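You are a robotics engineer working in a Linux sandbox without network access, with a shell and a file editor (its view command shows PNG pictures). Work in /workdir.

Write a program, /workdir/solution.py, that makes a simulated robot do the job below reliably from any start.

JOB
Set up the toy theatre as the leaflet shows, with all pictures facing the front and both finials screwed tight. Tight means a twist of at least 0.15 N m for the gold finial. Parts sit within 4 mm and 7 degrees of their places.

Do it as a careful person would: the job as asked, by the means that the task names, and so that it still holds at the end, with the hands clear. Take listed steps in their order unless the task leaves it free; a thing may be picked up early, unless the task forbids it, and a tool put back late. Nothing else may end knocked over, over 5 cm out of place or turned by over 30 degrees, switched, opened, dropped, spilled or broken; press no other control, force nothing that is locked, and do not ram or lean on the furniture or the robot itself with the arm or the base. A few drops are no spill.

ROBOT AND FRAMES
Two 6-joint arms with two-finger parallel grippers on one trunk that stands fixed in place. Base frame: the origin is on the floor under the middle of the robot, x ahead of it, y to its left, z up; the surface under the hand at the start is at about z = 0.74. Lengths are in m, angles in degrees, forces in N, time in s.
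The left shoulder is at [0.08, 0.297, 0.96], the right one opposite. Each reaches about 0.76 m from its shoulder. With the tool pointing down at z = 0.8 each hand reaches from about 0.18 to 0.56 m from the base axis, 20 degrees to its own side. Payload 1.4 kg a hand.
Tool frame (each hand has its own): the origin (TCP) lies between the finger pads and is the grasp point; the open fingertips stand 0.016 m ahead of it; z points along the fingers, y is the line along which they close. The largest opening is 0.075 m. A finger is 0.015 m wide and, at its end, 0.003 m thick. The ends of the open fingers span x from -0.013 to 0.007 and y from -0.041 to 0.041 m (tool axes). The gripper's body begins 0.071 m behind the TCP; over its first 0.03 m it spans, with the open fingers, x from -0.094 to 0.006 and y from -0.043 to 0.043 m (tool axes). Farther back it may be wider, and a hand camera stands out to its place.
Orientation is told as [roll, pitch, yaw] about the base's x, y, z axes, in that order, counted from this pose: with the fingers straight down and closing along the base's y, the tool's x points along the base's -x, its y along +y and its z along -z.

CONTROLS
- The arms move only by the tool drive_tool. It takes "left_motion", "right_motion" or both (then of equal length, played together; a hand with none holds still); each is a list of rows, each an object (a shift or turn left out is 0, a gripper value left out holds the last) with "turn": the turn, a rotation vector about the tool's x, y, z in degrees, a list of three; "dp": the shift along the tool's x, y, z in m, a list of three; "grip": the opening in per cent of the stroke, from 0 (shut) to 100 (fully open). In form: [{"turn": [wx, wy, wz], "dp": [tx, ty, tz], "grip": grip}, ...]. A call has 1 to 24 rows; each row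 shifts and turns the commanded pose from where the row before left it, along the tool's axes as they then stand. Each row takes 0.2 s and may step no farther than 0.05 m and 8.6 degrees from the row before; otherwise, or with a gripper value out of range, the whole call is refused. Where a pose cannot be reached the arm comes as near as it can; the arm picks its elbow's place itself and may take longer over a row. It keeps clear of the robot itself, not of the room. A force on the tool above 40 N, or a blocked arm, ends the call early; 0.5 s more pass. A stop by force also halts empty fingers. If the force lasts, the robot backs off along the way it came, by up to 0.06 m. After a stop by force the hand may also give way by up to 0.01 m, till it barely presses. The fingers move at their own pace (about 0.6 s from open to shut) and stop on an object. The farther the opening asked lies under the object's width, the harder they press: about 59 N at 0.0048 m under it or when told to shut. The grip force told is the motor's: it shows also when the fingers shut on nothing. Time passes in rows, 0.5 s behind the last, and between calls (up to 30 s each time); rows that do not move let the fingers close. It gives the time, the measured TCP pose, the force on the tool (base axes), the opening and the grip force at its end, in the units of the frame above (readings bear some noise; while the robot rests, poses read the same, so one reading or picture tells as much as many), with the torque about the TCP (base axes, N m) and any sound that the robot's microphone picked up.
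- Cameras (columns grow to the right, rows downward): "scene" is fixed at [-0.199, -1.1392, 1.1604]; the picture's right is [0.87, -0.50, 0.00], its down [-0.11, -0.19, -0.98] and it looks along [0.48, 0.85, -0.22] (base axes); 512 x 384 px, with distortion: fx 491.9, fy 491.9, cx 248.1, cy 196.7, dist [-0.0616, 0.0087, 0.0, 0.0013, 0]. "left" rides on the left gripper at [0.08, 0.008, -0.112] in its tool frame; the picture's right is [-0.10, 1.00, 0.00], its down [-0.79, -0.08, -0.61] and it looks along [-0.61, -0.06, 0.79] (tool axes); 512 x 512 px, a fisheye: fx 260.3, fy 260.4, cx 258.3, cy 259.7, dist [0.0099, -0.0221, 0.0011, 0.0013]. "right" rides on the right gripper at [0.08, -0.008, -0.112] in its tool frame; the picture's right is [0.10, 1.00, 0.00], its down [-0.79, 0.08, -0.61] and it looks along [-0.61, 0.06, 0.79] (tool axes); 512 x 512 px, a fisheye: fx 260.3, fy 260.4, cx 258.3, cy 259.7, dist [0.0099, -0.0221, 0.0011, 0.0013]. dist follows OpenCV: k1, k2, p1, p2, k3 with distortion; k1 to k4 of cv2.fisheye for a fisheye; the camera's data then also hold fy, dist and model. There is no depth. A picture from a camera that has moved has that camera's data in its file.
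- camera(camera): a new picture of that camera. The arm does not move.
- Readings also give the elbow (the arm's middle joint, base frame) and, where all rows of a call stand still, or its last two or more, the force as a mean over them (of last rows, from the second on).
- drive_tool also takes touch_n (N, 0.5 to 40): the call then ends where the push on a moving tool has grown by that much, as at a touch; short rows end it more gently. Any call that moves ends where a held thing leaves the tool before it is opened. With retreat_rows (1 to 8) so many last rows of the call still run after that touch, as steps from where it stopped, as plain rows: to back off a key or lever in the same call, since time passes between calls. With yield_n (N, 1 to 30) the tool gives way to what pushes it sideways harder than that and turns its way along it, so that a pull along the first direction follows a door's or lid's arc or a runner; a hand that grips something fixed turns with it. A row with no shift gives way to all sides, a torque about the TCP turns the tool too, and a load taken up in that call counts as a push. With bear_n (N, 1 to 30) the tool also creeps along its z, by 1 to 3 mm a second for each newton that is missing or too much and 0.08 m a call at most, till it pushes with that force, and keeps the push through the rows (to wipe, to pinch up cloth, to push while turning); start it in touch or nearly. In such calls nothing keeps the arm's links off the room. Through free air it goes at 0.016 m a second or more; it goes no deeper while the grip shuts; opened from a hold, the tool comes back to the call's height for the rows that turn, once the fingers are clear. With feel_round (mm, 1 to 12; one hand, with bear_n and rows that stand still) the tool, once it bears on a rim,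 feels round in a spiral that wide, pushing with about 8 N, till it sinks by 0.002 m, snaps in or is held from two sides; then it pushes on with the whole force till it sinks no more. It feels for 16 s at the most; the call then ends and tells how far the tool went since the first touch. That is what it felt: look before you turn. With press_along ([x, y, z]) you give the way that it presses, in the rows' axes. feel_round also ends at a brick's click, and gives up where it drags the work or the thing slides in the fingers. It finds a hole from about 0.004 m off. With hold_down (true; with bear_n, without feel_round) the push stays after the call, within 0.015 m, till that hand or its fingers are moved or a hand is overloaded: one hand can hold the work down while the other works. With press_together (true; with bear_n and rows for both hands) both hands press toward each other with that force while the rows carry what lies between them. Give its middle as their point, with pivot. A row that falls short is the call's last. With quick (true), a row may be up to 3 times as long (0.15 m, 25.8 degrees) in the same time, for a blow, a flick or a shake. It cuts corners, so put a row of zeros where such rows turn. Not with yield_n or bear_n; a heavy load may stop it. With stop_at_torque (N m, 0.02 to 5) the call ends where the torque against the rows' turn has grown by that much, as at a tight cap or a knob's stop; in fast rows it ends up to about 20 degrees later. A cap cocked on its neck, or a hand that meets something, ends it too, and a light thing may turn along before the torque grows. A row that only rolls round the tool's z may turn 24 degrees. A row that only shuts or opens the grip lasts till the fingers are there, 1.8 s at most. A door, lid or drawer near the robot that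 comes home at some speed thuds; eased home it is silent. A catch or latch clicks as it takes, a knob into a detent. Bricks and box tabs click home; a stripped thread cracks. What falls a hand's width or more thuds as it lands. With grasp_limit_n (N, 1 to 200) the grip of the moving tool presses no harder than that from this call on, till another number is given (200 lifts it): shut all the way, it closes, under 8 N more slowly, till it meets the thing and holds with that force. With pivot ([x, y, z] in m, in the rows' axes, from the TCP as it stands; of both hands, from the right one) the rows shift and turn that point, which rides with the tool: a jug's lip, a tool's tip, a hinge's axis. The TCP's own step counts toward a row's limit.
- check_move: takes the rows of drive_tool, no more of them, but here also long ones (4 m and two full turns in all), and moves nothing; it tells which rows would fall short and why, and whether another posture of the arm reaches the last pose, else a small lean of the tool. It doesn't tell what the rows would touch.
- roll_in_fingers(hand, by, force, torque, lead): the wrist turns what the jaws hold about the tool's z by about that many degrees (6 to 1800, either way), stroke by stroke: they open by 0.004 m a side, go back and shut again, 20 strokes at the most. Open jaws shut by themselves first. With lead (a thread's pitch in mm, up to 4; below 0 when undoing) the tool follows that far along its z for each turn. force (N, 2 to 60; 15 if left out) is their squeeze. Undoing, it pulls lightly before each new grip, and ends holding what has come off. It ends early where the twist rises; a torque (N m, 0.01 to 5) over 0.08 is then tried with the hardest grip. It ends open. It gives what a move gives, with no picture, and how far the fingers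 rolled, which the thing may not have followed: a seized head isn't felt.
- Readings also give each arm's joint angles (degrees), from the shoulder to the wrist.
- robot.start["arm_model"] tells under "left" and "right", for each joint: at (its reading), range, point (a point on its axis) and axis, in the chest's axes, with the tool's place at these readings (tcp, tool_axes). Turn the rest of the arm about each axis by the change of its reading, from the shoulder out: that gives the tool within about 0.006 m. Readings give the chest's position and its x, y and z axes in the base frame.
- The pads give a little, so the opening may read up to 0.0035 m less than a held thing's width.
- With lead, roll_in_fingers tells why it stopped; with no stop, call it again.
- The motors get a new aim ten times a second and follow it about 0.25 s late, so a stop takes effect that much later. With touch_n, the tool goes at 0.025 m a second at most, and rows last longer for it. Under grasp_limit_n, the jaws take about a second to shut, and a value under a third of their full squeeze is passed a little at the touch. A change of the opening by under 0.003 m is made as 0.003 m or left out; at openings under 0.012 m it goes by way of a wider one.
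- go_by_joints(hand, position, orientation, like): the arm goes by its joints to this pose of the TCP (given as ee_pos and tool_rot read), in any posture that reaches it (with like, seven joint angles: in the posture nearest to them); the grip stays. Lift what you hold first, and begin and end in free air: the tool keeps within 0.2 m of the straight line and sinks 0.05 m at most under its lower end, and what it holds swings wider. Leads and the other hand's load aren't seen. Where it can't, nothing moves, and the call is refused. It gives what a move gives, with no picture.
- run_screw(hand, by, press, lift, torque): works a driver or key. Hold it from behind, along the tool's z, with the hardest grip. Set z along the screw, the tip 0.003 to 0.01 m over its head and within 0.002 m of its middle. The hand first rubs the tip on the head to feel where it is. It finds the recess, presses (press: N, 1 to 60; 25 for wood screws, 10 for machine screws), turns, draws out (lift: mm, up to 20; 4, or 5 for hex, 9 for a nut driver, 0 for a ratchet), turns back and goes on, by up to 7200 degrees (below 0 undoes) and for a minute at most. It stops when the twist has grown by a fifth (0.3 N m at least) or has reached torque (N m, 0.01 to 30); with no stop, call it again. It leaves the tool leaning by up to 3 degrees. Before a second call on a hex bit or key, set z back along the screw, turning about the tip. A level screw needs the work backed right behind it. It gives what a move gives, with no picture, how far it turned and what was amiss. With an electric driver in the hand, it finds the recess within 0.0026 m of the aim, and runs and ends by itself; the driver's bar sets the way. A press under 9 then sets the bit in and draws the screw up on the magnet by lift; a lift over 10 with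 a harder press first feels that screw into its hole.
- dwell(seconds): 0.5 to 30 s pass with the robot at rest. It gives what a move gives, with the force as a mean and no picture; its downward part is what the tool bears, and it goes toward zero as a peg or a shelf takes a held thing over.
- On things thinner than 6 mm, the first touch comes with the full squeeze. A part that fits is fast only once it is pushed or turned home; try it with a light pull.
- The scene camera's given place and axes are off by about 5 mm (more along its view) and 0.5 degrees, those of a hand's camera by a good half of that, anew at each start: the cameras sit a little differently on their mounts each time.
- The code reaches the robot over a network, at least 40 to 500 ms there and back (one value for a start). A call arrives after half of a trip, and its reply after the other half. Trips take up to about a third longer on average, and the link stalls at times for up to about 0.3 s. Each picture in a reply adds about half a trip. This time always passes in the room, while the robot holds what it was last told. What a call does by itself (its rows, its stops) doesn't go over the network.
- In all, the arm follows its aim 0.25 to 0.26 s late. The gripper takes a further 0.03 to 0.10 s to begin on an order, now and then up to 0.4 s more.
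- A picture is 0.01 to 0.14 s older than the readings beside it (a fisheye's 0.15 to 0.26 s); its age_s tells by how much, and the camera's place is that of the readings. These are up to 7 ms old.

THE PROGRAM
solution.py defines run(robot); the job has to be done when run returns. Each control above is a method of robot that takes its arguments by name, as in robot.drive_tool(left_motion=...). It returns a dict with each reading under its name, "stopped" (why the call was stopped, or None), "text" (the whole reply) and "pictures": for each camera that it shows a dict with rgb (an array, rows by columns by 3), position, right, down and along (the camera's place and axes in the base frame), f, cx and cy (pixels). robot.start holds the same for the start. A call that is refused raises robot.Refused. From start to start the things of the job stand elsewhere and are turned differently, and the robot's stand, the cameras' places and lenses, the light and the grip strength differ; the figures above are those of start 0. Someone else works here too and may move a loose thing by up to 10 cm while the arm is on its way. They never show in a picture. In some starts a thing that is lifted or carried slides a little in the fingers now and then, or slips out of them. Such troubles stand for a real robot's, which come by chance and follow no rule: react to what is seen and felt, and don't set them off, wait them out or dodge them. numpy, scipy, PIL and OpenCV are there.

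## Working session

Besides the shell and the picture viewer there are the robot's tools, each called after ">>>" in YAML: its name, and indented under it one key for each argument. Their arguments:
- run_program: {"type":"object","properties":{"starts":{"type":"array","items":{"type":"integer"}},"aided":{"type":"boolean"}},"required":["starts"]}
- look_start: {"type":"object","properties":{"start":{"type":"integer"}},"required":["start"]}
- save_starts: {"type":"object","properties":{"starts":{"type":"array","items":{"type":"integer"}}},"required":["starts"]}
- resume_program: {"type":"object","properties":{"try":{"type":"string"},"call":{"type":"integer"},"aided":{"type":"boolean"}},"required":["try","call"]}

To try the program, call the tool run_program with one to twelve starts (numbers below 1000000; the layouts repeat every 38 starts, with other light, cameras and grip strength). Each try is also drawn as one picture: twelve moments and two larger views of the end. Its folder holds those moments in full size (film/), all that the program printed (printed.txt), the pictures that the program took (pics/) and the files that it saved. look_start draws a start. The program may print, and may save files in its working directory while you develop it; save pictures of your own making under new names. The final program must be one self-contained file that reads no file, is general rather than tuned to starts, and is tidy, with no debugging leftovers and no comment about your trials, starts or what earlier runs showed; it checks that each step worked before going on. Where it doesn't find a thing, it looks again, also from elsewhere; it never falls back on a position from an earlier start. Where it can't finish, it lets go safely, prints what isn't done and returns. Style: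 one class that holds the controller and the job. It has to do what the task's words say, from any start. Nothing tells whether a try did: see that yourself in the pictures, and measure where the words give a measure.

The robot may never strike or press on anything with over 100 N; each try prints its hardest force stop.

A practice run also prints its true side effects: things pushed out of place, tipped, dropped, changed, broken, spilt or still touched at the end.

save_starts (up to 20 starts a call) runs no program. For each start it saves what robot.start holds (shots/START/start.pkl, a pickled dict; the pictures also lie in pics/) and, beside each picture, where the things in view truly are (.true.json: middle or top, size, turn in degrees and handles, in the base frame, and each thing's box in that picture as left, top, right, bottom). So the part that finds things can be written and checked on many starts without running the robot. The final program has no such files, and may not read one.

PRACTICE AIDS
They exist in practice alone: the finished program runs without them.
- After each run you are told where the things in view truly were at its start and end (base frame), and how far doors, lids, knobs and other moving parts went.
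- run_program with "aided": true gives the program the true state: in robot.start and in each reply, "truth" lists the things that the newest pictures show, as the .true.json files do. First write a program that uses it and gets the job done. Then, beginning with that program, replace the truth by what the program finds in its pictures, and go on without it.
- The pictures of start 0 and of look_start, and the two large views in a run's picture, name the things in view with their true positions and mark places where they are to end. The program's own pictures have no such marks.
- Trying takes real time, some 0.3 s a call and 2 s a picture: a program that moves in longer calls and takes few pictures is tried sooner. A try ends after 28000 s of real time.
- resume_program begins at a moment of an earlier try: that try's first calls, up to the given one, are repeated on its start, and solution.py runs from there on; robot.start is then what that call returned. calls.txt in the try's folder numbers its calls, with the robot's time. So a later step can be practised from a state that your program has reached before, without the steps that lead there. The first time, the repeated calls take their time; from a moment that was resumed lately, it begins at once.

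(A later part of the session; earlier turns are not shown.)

```bash
cd /workdir && cat dev/plan.py && cat dev/kit.py
```

```text
from find import *


# ---------------------------------------------------------------- grips

PAD = MM * np.array([(-3, 14.5), (4, 14.5), (-7, 8), (3, 8), (-12, 1), (2, 1), (-14, -6), (0, -6)])  # tool x, z
EDGE_HOLDS = {  # where a cutout that lies flat has parallel edges: closing axis, width, middle (y, z)
    'flower bank': [(2, 29, (0, 14.5)), (2, 26, (-55, 23))], 'creature': [(1, 43, (0, 26)), (1, 51, (0, 5))],
    'pine tree': [(1, 12, (0, 22)), (1, 45, (0, 29))], 'oak tree': [(1, 15, (0, 40)), (1, 68, (0, 78))],
    'tower': [(1, 28, (0, 45)), (1, 28, (0, 80))], 'mountain': [(2, 41, (56, 30)), (2, 61, (8, 30))], 'night sky': [],
}


def holds_of(part):
    """Where the part can be held (mm): closing axis, width, middles, how far past these the fingertips may go,
    an extra cost for a less sure hold, and whether the part is round there, about its z."""
    def hold(axis, width, middles, depths, cost=0, round_=False):
        return axis, width, np.array(middles), depths, cost, round_

    def line(x, y, *zs):
        return [(x, y, z) for z in zs]

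    if part.kind == 'cutout':
        face = part.model.skin[part.model.skin[:, 0] < -1.9 * MM] * (0, 1, 1)
        face = face[np.argsort(-cKDTree(face).query_ball_point(face, 8 * MM, return_length=True), kind='stable')]
        return [hold(0, 4, face[thin_out(face, 0.006 + part.model.radius / 8)] / MM, [9])] + [
            hold(axis, width, [(0, *middle)], [1.5]) for axis, width, middle in EDGE_HOLDS[part.name]]
    if part.kind == 'post':
        inward, heights, depths = -np.sign(part.place[1, 3]), (24, 50, 80, 110, 130), (2.5, 5.5, 11)
        column = [hold(0, 16, line(0, 0, *heights), depths), hold(1, 16, line(2, 0, *heights), [2.5])]
        ends = [hold(axis, 9.6, line(0, 0, 3.5), [3], 1) for axis in (0, 1)] + [hold(0, 6, line(0, 0, 156.5), [4], 1, True)]
        return column + ends + [hold(1, width, line(0, (width - 16) / 2 * inward, z), depths, 3.5)
                                for width, z in ((27.5, 26), (23, 58), (40.6, 133))]
    if part.kind == 'arch':
        ys = (-75, -45, -20, 0, 20, 45, 75)
        return [hold(0, 24, [(-2, y, 4) for y in ys], [4, 9]), hold(0, 4, [(-12, y, 21 - abs(y) / 5) for y in ys[2:5]], [7]),
                hold(2, 8, [(3, y, 4) for y in ys], [8])]
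    return [hold(0, 24, line(0, 0, 8), [2.5], 0, True)]


def make_grips(part):
    """All poses of the tool, in the part's axes, in which it can hold the part, with their widths, costs and middles,
    and whether the part would roll into line between the fingers there."""
    tree, found = cKDTree(part.model.skin), []
    angles = np.arange(0, 360, 15)[:, None] * DEG
    for axis, width, middles, depths, cost, round_ in holds_of(part):
        axes = spin(angles * np.eye(3)[axis]) @ np.roll(np.eye(3), axis - 1, 0)
        axes = np.concatenate([axes, axes * (-1, -1, 1)])
        if round_:
            axes = axes[axes[:, 2, 2] < (-0.45 if part.kind == 'finial' else 0.3)]
            axes = (spin(angles[:12 if part.kind == 'finial' else 24] * Z)[:, None] @ axes).reshape(-1, 3, 3)
        middles = np.repeat(middles, len(axes), 0).reshape(-1, len(axes), 3) * MM
        tools = np.concatenate([pose(middles + (depth - 16) * MM * axes[:, :, 2], axes).reshape(-1, 4, 4) for depth in depths])
        middles = np.tile(middles.reshape(-1, 3), (len(depths), 1))
        pads = [np.insert(PAD, 1, side * width * MM / 2, 1) for side in (1, -1)]
        touch = np.sort([(tree.query(apply(tools, pad), distance_upper_bound=2.3 * MM)[0] < 1).mean(1) for pad in pads], 0)
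        touch = 0.6 * touch[0] + 0.4 * touch[1]
        some = np.flatnonzero(touch > (0.45 if width == 4 else 0))
        balls = gripper_balls((width + 5) * MM)
        some = some[(tree.query(apply(tools[some], balls[:, :3]), distance_upper_bound=0.04)[0] > balls[:, 3]
                     + np.where(balls[:, 2] < -0.055, 5 * MM, 0)).all(1)]
        lever = length((tools[some, :3, 3] - part.model.middle) * (1, 1, 0.3))
        found.append((tools[some], np.full(len(some), width * MM), cost + 1.5 * (1 - touch[some]) ** 2 + (lever / 0.075) ** 2,
                      middles[some], np.full(len(some), not round_ and cost < 2)))
    return Thing(**dict(zip(('poses', 'widths', 'costs', 'middles', 'rolls'), map(np.concatenate, zip(*found)))))


def handle_grips(hand):
    """The poses of the tool, in the board's axes, in which it can hold the handle on its side."""
    tilts = np.tile((0, -15, -30), 3)[:, None] * DEG
    axes = spin(tilts * Y) @ TOOL_DOWN
    middles = np.repeat([(x, HANDLE_Y * hand.side, -0.008) for x in (-0.07, -0.03, 0.01)], 3, 0)
    return Thing(poses=pose(middles - 0.013 * axes[:, :, 2], axes), widths=np.full(9, 0.0105), costs=-tilts[:, 0])


def shortlist(hand, grips, costs, most):
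    """The cheapest of the hand's grips that differ from each other, as holds."""
    order = np.argsort(costs)[:np.isfinite(costs).sum()]
    tools = grips.poses[order]
    order = order[thin_out(np.c_[tools[:, :3, 3] / 0.04, 1.5 * tools[:, :3, 2], tools[:, :3, 1]], 1)]
    return [Thing(hand=hand, index=k, pose=grips.poses[k], width=grips.widths[k]) for k in order[:most]]


def way_out(tools):
    """The direction in which open fingers leave these poses: backward and upward, without brushing what is between them."""
    return unit(0.7 * (Z - tools[..., :3, 1] * tools[..., 2:3, 1]) - tools[..., :3, 2])


def grip_costs(hand, part, grips, place, room, slack, skew=np.eye(4)):
    """What each grip costs with the part at this place, with the fingers opened by the slack on either side.

    The cost is infinite where the arm can't reach the grip, leave it and lift it, or has no room to."""
    tools = place @ skew @ grips.poses
    costs = np.full(len(tools), np.inf)
    near = np.flatnonzero((to_joints(hand, tools)[1] > -8 * DEG) & (tools[:, 2, 2] < 0.3))
    itself = cKDTree(apply(place, part.model.skin))
    for width in np.unique(grips.widths[near]):
        some = near[grips.widths[near] == width]
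        out = way_out(tools[some])
        stops = np.array([shifted(tools[some], shift) for shift in (0, 0.016 * out, 0.04 * out, 0.025 * Z)])
        joints, spare = joints_for(hand, stops)
        spare, gaps, parting = spare.min(0), np.full(len(some), 1.0), np.zeros(len(some))
        gripper = gripper_balls(min(width + 2 * slack, 0.075))
        for k in range(len(stops)):
            free = np.flatnonzero((spare > 2 * DEG) & (gaps > 2.5 * MM))
            middles, radii = arm_balls(hand, joints[k, free], stops[k, free], gripper)
            gaps[free] = np.minimum(gaps[free], gaps_in(room, middles, radii, 4 * MM))
            if k < 3:
                parting[free] = (itself.query(middles, distance_upper_bound=0.06)[0] - radii).min(1)
                gaps[free] *= parting[free] > 0.5 * MM
        costs[some] = np.where((spare > 2 * DEG) & (gaps > 2.5 * MM), grips.costs[some] + 2.5 * np.exp(-spare / (6 * DEG))
                               + 3 * np.exp(-np.maximum(gaps, 0) / (4 * MM)) + 0.6 * (parting < 0.01), np.inf)
    return costs


def holds_agree(first, second, model):
    """Whether each gripper, opened, can come straight to its hold on the model while the other has its own."""
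    for still, moving in ((first, second), (second, first)):
        shut, opened = gripper_balls(still.width), gripper_balls(min(moving.width + 0.02, 0.075))
        middles = apply(moving.pose @ pose(-np.arange(0, 0.05, 0.015)[:, None] * Z), opened[:, :3])
        if gaps_between(middles, opened[:, 3], (apply(still.pose, shut[:, :3])[None], shut[:, 3])).min() < 0.01:
            return False
        if (cKDTree(model.skin).query(middles[1:], distance_upper_bound=0.04)[0] < opened[:, 3]).any():
            return False
    return True
from see import *


# ---------------------------------------------------------------- the kit (mm)
# Stage axes: origin in the middle of its top, x away from the audience, y to the audience's left, z up.
# The board's axes are those that the stage has where it is delivered.

SLOTS = {  # the slot in the stage (x, y, length) and the rack on the board (x, y)
    'flower bank': ((-50, 0, 84), (-137, 250)),
    'creature': ((-26, -2, 52), (-83, 250)),
    'pine tree': ((-2, -72, 20), (-27, 200)),
    'oak tree': ((-2, 58, 28), (-27, 300)),
    'tower': ((22, -42, 38), (-30, -285)),
    'mountain': ((46, 0, 110), (31, 250)),
    'night sky': ((70, 0, 140), (89, 250)),
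}
POST_HOLES = {'left post': (-70, 100), 'right post': (-70, -100)}
HANDLE_Y = 374 * MM


def around(middle, half):
    return middle - half, middle + half


def stage_model():
    openings = [(x, y, 2.2, length / 2) for (x, y, length), _ in SLOTS.values()]
    openings += [(x, y, 5.1, 5.1) for x, y in POST_HOLES.values()]
    return shape(box((-84, 84), (-114, 114), (-18, 0), 'red', 'wood'),
                 *[box(around(x, a), around(y, b), (0, 0.02), 'hole') for x, y, a, b in openings])


def board_model():
    solids = [box((-175, 125), (-380, 380), (-24, -18), 'board')]
    solids += [box((-85, 35), around(y, 4), (-18, 0), 'rack', 'wood') for y in (-374, 374)]
    for (_, _, length), (x, y) in SLOTS.values():
        solids += [box(around(x, 8), around(y, length / 2 + 8), (-18, -8), 'rack', 'wood'),
                   box(around(x, 2.4), around(y, length / 2), (-8, -7.98), 'rock')]
    for y in (-230, -320):
        solids += [box(around(75, 11), around(y, 11), (-18, -6), 'rack', 'wood'),
                   box(around(75, 5.1), around(y, 5.1), (-6, -5.98), 'rock')]
    solids += [box(around(x, 6), (-181, -162), (-18, 2), 'rack', 'wood') for x in (-95, 45)]
    return shape(*solids, pitch=4 * MM)


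def over_board(points, margin):
    """Which points, given in the board's axes, lie this far within its outline."""
    return (np.abs(points[..., :2] - (-0.025, 0)) < np.array([0.15, 0.38]) - margin).all(-1)


def table_model():
    return shape(box((-230, 600), (-800, 800), (-50, -24), 'table', exact=False))


def mirrored(*half):
    """A whole outline from the y, z pairs of its left half."""
    half = np.reshape(half, (-1, 2))
    return np.r_[half, (half[::-1] * (-1, 1))[half[::-1, 0] != 0]]


CUTOUTS = {  # painted patches as y, z pairs from the middle of the tab's lower edge
    'flower bank': [('green', (70, 10, 69, 22, 65, 30, 56, 35, 47, 33, 40.5, 26, 35, 29.5, 26, 31, 18, 29, 13, 24.5,
                               7, 28, 0, 29, -8, 28, -14, 24.5, -19, 30, -28, 32, -36, 30, -41, 27, -46, 34, -55, 37,
                               -64, 33, -69, 23, -70, 10))],
    'creature': [('ply', (21, 17, 21.5, 34.5, 27, 37, 30, 44, 29.5, 52, 24, 57, 28, 63, 34, 64, 34, 72, 44, 73, 45.5, 79,
                          30, 87.5, 26.5, 88, 22, 99, 18.5, 88, 15, 85, 12, 77, 6, 85, -4, 88.5, -18, 89, -14.5, 75, -9, 73.5,
                          -9, 66, -14.5, 66, -17, 62, -30.5, 66, -26.5, 77, -28.5, 86, -37.5, 90, -45, 86, -47.5, 78, -37, 60,
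                          -30, 55, -29.5, 44, -24, 35, -21, 17)),
                 ('bark', mirrored(37, 10, 32, 17)),
                 ('teal', (19, 17, 21, 34.5, 10.5, 34.5, 12, 17)),
                 ('teal', (25, 41, 25, 55, -17, 56, -18, 60.5, -29, 62, -33, 68, -38.5, 68, -34, 59, -25, 55, -29, 48, -28, 41,
                           -23, 35.5, -23.5, 29, -19.5, 17, -12, 17, -12, 23, -6.5, 31, -7, 34.5, -16, 35.5, -5, 40, 12, 42)),
                 ('purple', (11.5, 56, 10.5, 71, 5, 83, -5, 87, -17, 88, -13, 76, -8, 74, -7.5, 56))],
    'pine tree': [('pine', mirrored(22.5, 28, 13, 48.3, 19.5, 48.3, 10.5, 68, 15.5, 68, 0, 107)),
                  ('bark', mirrored(15, 10, 6, 16, 6, 28))],
    'oak tree': [('orange', mirrored(0, 60, 9, 62.5, 21, 61, 30, 65.5, 34.5, 76, 33, 84, 29.5, 89, 29, 97, 24, 103.5,
                                     15, 106.5, 9, 112.5, 0, 115)),
                 ('bark', mirrored(20, 10, 9.5, 17, 7, 40, 9, 62))],
    'tower': [('rock', mirrored(27, 10, 23, 23, 14, 33)), ('wall', mirrored(14, 33, 14, 92)),
              ('red', mirrored(19, 92, 0, 127))],
    'mountain': [('purple', (90, 10, 90, 45, 72, 62, 56, 50, 30, 78, 8, 60, -18, 90, -50, 54, -69, 72, -90, 50, -90, 10))],
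    'night sky': [('dusk', mirrored(92, 10, 92, 75)), ('night', mirrored(92, 75, 92, 138))],
}


def cutout_model(name):
    """Origin in the middle of the tab's lower edge; the picture faces -x."""
    half = SLOTS[name][0][2] / 2 - 0.3
    patches = [('ply', mirrored(half - 1.5, 0, half, 1.5, half, 10))] + CUTOUTS[name]
    return shape(*[prism(outline, 0, -2 - 0.01 * layer, 2 - 0.01 * layer, 'ply', (paint, 'ply'))
                   for layer, (paint, outline) in enumerate(patches)])


def post_model(side):
    """Origin under the peg; the curtain is flush with the front and points to the middle of the stage."""
    curtain = np.array([(8, 13), (20.5, 13), (18.3, 40), (12.7, 61), (31.7, 121), (33.6, 146.5), (8, 146.5)])
    return shape(box((-8, 8), (-8, 8), (12, 146.5), 'gold'), box((-4.8, 4.8), (-4.8, 4.8), (0, 12), 'ply'),
                 loft(ring(3, 146.5, sides=8), ring(3, 165, sides=8), 'steel'),
                 prism(curtain * (-side, 1), 0, -8, -4, 'red'))


def arch_model():
    """Origin under the bar, midway between its holes; the fascia faces -x."""
    ys = np.linspace(0, 114, 13)
    hem = np.c_[ys, -11 - 5 * np.abs(np.sin(ys * np.pi / 38))]
    return shape(box((-10, 10), (-114, 114), (0, 8), 'red'),
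                 prism(mirrored(*hem.ravel(), 114, 8, 62, 8, 40, 15, 20, 28, 0, 33), 0, -14, -10, 'red'),
                 prism(ring(12.5, 0, (0, 13))[:, :2], 0, -14.02, -9.98, 'unknown', exact=False),
                 *[loft(ring(3.3, -0.02, (0, y), 8), ring(3.3, 8.02, (0, y), 8), 'hole') for y in (-100, 100)])


def finial_model():
    """Origin in the middle of its foot."""
    profile = [(12.2, 0), (12.2, 11.5), (5.5, 15.5), (8.1, 20.5), (4.4, 26)]
    return shape(*[loft(ring(*low), ring(*high), 'gold') for low, high in zip(profile, profile[1:])], pitch=2 * MM)


def make_parts():
    """The parts in the order of the leaflet.

    Each has its usual places on the board (homes), its place on the stage, how deep it goes in there, the parts
    that are under its feet there (bearers), and the sides that can be up when it is put aside (rests).
    To be searched for, it has a shape (guide), the sides of that which can be up, and the turns that it is
    easily mistaken by (mixups)."""
    def part(name, kind, model, homes, place, foot, depth, rests, ups, guide=None, mixups=(), bearers=()):
        return Thing(name=name, kind=kind, model=model, homes=homes, place=place, depth=depth * MM, bearers=bearers,
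                     feet=np.outer((1, -1), foot * MM * Y), rests=rests, ups=ups, guide=guide or model,
                     mixups=[np.eye(4), *mixups], parent=None, pose=None, grips=None, done=False)

    def at(*place, turn=0):
        return pose(np.array(place) * MM, spin(turn * DEG * Z))

    column = shape(box((-8, 8), (-8, 8), (12, 146.5), 'gold'))
    turns = [end @ at(0, 0, 0, turn=turn) for end in (np.eye(4), pose(158.5 * MM * Z, TOOL_DOWN)) for turn in range(0, 360, 45)]
    cutouts = [part(name, 'cutout', cutout_model(name), [at(*rack, -18)], at(x, y, -10), width / 2, 10, [-X, X], [-X, X])
               for name, ((x, y, width), rack) in SLOTS.items()]
    posts = [part(name, 'post', post_model(np.sign(y)), [at(75, -275 + 45 * np.sign(y), -18)], at(x, y, -12), 5, 12,
                  [X, -X, -np.sign(y) * Y], [X], column, turns[1:]) for name, (x, y) in POST_HOLES.items()]
    leanings = [spin(tilt * DEG * Y) @ Z for tilt in (-35, -90, 90, 150)]
    arch = part('arch', 'arch', arch_model(), [at(-25, -172, 2, turn=-90)], at(-70, 0, 136), 100, 17, leanings[:1], leanings,
                bearers=posts)
    finial = finial_model()
    finials = [part(post.name.replace('post', 'finial'), 'finial', finial, [], post.place @ at(0, 0, 156), 0, 9, [Z], [Z, X],
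                    bearers=[post, arch]) for post in posts[::-1]]
    return cutouts + posts + [arch] + finials
```

>>> run_program:
  starts: [78,104,80,88]

```text
start 78: the program ran to its end; ended at 1882 s after 1001 calls; force stops 0; side effects: none; picture: runs/034_start78/film.png
truly, at the start (base frame, m): flower bank cutout middle [0.383, 0.27, 0.765], turned -90.0 degrees; creature cutout middle [0.437, 0.269, 0.796], turned -90.0 degrees; oak tree cutout middle [0.493, 0.32, 0.804], turned -90.0 degrees; pine tree cutout middle [0.493, 0.22, 0.8], turned -90.0 degrees; tower cutout middle [0.49, -0.265, 0.81], turned -90.0 degrees; mountain cutout middle [0.551, 0.27, 0.791], turned -90.0 degrees; night sky cutout middle [0.609, 0.27, 0.815], turned -90.0 degrees; left curtain post middle [0.392, -0.086, 0.754], turned -130.0 degrees; right curtain post middle [0.566, -0.336, 0.754], turned 61.0 degrees; theatre arch middle [0.495, -0.15, 0.774], turned -180.0 degrees; gold finial middle [0.4, -0.215, 0.759], turned -90.0 degrees; gold finial middle [0.4, -0.295, 0.759], turned -90.0 degrees; theatre parts board middle [0.495, 0.02, 0.752], turned -90.0 degrees; theatre stage middle [0.52, 0.02, 0.755], turned -90.0 degrees; folded red t-shirt middle [0.65, -0.514, 0.771], turned -89.0 degrees; folded red t-shirt middle [0.66, -0.51, 0.75], turned -91.0 degrees
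truly, at the end (base frame, m): flower bank cutout middle [0.471, 0.012, 0.772], turned -90.0 degrees; creature cutout middle [0.495, 0.008, 0.804], turned -90.0 degrees; oak tree cutout middle [0.523, 0.07, 0.811], turned -90.0 degrees; pine tree cutout middle [0.519, -0.06, 0.807], turned -90.0 degrees; tower cutout middle [0.543, -0.03, 0.817], turned -90.0 degrees; mountain cutout middle [0.567, 0.012, 0.799], turned -90.0 degrees; night sky cutout middle [0.592, 0.011, 0.823], turned -90.0 degrees; left curtain post middle [0.451, 0.099, 0.834], turned -93.0 degrees; right curtain post middle [0.452, -0.075, 0.834], turned -93.0 degrees; theatre arch middle [0.45, 0.012, 0.908], turned -90.0 degrees; gold finial middle [0.451, -0.088, 0.921], turned 64.0 degrees; gold finial middle [0.452, 0.112, 0.921], turned -133.0 degrees; folded red t-shirt middle [0.65, -0.514, 0.771], turned -89.0 degrees; folded red t-shirt middle [0.66, -0.51, 0.75], turned -91.0 degrees
The theatre is set up.
real 2831s

start 104: the program ran to its end; ended at 1051 s after 706 calls; force stops 0; side effects: none; picture: runs/034_start104/film.png
truly, at the start (base frame, m): flower bank cutout middle [0.283, 0.27, 0.765], turned -90.0 degrees; creature cutout middle [0.337, 0.269, 0.796], turned -90.0 degrees; oak tree cutout middle [0.393, 0.32, 0.804], turned -90.0 degrees; pine tree cutout middle [0.393, 0.22, 0.8], turned -90.0 degrees; tower cutout middle [0.39, -0.265, 0.81], turned -90.0 degrees; mountain cutout middle [0.451, 0.27, 0.791], turned -90.0 degrees; night sky cutout middle [0.509, 0.27, 0.815], turned -90.0 degrees; left curtain post middle [0.56, -0.3, 0.753], turned -140.0 degrees; right curtain post middle [0.31, -0.348, 0.754], turned 137.0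 degrees; theatre arch middle [0.395, -0.15, 0.774], turned -180.0 degrees; gold finial middle [0.3, -0.215, 0.759], turned -90.0 degrees; gold finial middle [0.305, -0.267, 0.759], turned 77.0 degrees; theatre parts board middle [0.395, 0.02, 0.752], turned -90.0 degrees; theatre stage middle [0.42, 0.02, 0.755], turned -90.0 degrees
truly, at the end (base frame, m): flower bank cutout middle [0.371, 0.02, 0.772], turned -90.0 degrees; creature cutout middle [0.395, 0.017, 0.804], turned -90.0 degrees; oak tree cutout middle [0.419, 0.078, 0.811], turned -90.0 degrees; pine tree cutout middle [0.419, -0.051, 0.807], turned -90.0 degrees; tower cutout middle [0.443, -0.021, 0.817], turned -90.0 degrees; mountain cutout middle [0.467, 0.02, 0.799], turned -90.0 degrees; night sky cutout middle [0.491, 0.02, 0.823], turned -90.0 degrees; left curtain post middle [0.35, 0.111, 0.836], turned -90.0 degrees; right curtain post middle [0.345, -0.064, 0.845], turned -88.0 degrees; theatre arch middle [0.345, 0.029, 0.915], turned -92.0 degrees; gold finial middle [0.3, -0.215, 0.759], turned -90.0 degrees; gold finial middle [0.379, -0.161, 0.759], turned 94.0 degrees; folded red t-shirt middle [0.55, -0.514, 0.771], turned -89.0 degrees; folded red t-shirt middle [0.56, -0.51, 0.75], turned -91.0 degrees; theatre parts board middle [0.395, 0.02, 0.752], turned -90.0 degrees; theatre stage middle [0.421, 0.02, 0.755], turned -90.0 degrees
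setback: the right finial doesn't go in
setback: the right finial doesn't go in
setback: no hand can take the right finial to its place
setback: no hand can take the right finial to its place
setback: no hand can take the right finial to its place
giving up
Not done: right finial, left finial
real 1774s

start 80: the program ran to its end; ended at 1572 s after 835 calls; force stops 0; side effects: none; picture: runs/034_start80/film.png
truly, at the start (base frame, m): flower bank cutout middle [0.383, 0.17, 0.765], turned -90.0 degrees; creature cutout middle [0.437, 0.169, 0.796], turned -90.0 degrees; oak tree cutout middle [0.493, 0.22, 0.804], turned -90.0 degrees; pine tree cutout middle [0.493, 0.12, 0.8], turned -90.0 degrees; tower cutout middle [0.49, -0.365, 0.81], turned -90.0 degrees; mountain cutout middle [0.551, 0.17, 0.791], turned -90.0 degrees; night sky cutout middle [0.609, 0.17, 0.815], turned -90.0 degrees; left curtain post middle [0.647, -0.421, 0.756], turned 174.0 degrees; right curtain post middle [0.615, -0.34, 0.754], turned -66.0 degrees; theatre arch middle [0.336, -0.073, 0.76], turned 74.0 degrees; gold finial middle [0.373, -0.261, 0.759], turned 109.0 degrees; gold finial middle [0.387, -0.377, 0.759], turned -18.0 degrees; theatre parts board middle [0.495, -0.08, 0.752], turned -90.0 degrees; theatre stage middle [0.52, -0.08, 0.755], turned -90.0 degrees
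truly, at the end (base frame, m): flower bank cutout middle [0.472, -0.091, 0.772], turned -90.0 degrees; creature cutout middle [0.496, -0.094, 0.804], turned -90.0 degrees; oak tree cutout middle [0.52, -0.033, 0.811], turned -90.0 degrees; pine tree cutout middle [0.519, -0.163, 0.807], turned -90.0 degrees; tower cutout middle [0.544, -0.133, 0.817], turned -90.0 degrees; mountain cutout middle [0.568, -0.091, 0.799], turned -90.0 degrees; night sky cutout middle [0.592, -0.092, 0.823], turned -90.0 degrees; left curtain post middle [0.452, -0.004, 0.834], turned -94.0 degrees; right curtain post middle [0.452, -0.178, 0.834], turned -93.0 degrees; theatre arch middle [0.45, -0.091, 0.908], turned -90.0 degrees; gold finial middle [0.452, 0.009, 0.921], turned 142.0 degrees; gold finial middle [0.451, -0.191, 0.921], turned 146.0 degrees; theatre parts board middle [0.497, -0.091, 0.752], turned -90.0 degrees; theatre stage middle [0.522, -0.091, 0.755], turned -90.0 degrees
The theatre is set up.
real 2530s

start 88: the program ran to its end; ended at 1265 s after 772 calls; force stops 0; side effects: left post on the floor; picture: runs/034_start88/film.png
truly, at the start (base frame, m): flower bank cutout middle [0.383, 0.27, 0.765], turned -90.0 degrees; creature cutout middle [0.437, 0.269, 0.796], turned -90.0 degrees; oak tree cutout middle [0.493, 0.32, 0.804], turned -90.0 degrees; pine tree cutout middle [0.493, 0.22, 0.8], turned -90.0 degrees; tower cutout middle [0.49, -0.265, 0.81], turned -90.0 degrees; mountain cutout middle [0.551, 0.27, 0.791], turned -90.0 degrees; night sky cutout middle [0.609, 0.27, 0.815], turned -90.0 degrees; left curtain post middle [0.595, -0.223, 0.829], turned -90.0 degrees; right curtain post middle [0.5, -0.341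, 0.767], turned 103.0 degrees; theatre arch middle [0.495, -0.15, 0.774], turned -180.0 degrees; gold finial middle [0.4, -0.215, 0.759], turned -90.0 degrees; gold finial middle [0.4, -0.295, 0.759], turned -90.0 degrees; theatre parts board middle [0.495, 0.02, 0.752], turned -90.0 degrees; theatre stage middle [0.52, 0.02, 0.755], turned -90.0 degrees; folded red t-shirt middle [0.65, -0.514, 0.771], turned -89.0 degrees; folded red t-shirt middle [0.66, -0.51, 0.75], turned -91.0 degrees
truly, at the end (base frame, m): flower bank cutout middle [0.446, -0.031, 0.772], turned -75.0 degrees; creature cutout middle [0.472, -0.022, 0.809], turned -76.0 degrees; oak tree cutout middle [0.481, 0.039, 0.811], turned -75.0 degrees; pine tree cutout middle [0.517, -0.089, 0.808], turned -75.0 degrees; tower cutout middle [0.531, -0.052, 0.817], turned -75.0 degrees; mountain cutout middle [0.539, -0.006, 0.799], turned -75.0 degrees; night sky cutout middle [0.566, 0.002, 0.823], turned -75.0 degrees; right curtain post middle [0.355, -0.165, 0.755], turned -124.0 degrees; theatre arch middle [0.464, -0.141, 0.793], turned -125.0 degrees; gold finial middle [0.424, -0.228, 0.762], turned -126.0 degrees; gold finial middle [0.383, -0.03, 0.758], turned 73.0 degrees
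setback: the tower doesn't sit right
setback: the tower doesn't sit right
setback: the left hand finds no free way
setback: the right finial doesn't go in
setback: the right finial isn't seen where it should be
setback: the right finial isn't seen where it should be
setback: stopped in row 9 (right hand): the held thing left the tool; the commanded pose is now the measured one
setback: the right finial isn't seen where it should be
giving up
Not done: right finial, left finial
real 2299s
```

```bash
cd /workdir; cp -r dev dev_ctx10_backup; for s in 104 88; do echo == $s; grep -n '!!\|== checkpoint' runs/034_start$s/log.txt | cut -c1-200; done; cat tmp/f.sh
```

```text
== 104
28:== checkpoint 9 step t=25.3
32:== checkpoint 9 flower bank t=25.3
88:== checkpoint 44 creature t=105.3
140:== checkpoint 76 pine tree t=149.7
191:== checkpoint 105 oak tree t=193.0
243:== checkpoint 137 tower t=239.0
303:== checkpoint 175 mountain t=292.6
356:== checkpoint 206 night sky t=339.9
409:== checkpoint 235 right post t=385.0
479:== checkpoint 282 left post t=462.2
569:== checkpoint 342 arch t=562.3
624:== checkpoint 376 right finial t=611.3
792:#529 !! peck: the right finial doesn't go in
793:== checkpoint 529 RECOVER t=792.3
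948:#674 !! peck: the right finial doesn't go in
949:== checkpoint 674 RECOVER t=937.8
967:#683 !! install: no hand can take the right finial to its place
968:== checkpoint 683 RECOVER t=957.1
1026:#694 !! install: no hand can take the right finial to its place
1027:== checkpoint 694 RECOVER t=978.9
1084:#704 !! install: no hand can take the right finial to its place
1095:== checkpoint 706 end t=1050.8
== 88
28:== checkpoint 9 step t=23.1
32:== checkpoint 9 flower bank t=23.1
81:== checkpoint 39 creature t=95.7
132:== checkpoint 69 pine tree t=133.9
190:== checkpoint 105 oak tree t=178.0
238:== checkpoint 134 tower t=215.3
295:#170 !! install: the tower doesn't sit right
296:== checkpoint 170 RECOVER t=261.7
394:#228 !! install: the tower doesn't sit right
395:== checkpoint 228 RECOVER t=370.3
476:== checkpoint 269 mountain t=456.6
503:#281 !! insert: the left hand finds no free way
504:== checkpoint 281 RECOVER t=501.6
563:== checkpoint 323 night sky t=605.1
689:== checkpoint 389 left post t=742.1
738:== checkpoint 417 right post t=785.9
810:== checkpoint 467 arch t=860.6
875:== checkpoint 509 right finial t=916.4
1040:#660 !! peck: the right finial doesn't go in
1041:== checkpoint 660 RECOVER t=1072.3
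1057:#671 !! set_down: the right finial isn't seen where it should be
1058:== checkpoint 671 RECOVER t=1081.4
1074:#683 !! set_down: the right finial isn't seen where it should be
1075:== checkpoint 683 RECOVER t=1096.1
1083:#686 !! travel: stopped in row 9 (right hand): the held thing left the tool; the commanded pose is now the measured one
1084:== checkpoint 686 RECOVER t=1109.4
1186:#737 !! screw: the right finial isn't seen where it should be
1237:== checkpoint 772 end t=1265.3
#!/bin/bash
sed -n "$2,$3p" /workdir/runs/$1/log.txt | sed 's/-> None //; s/  */ /g; s/\[ /[/g' | cut -c1-${W:-240}
```

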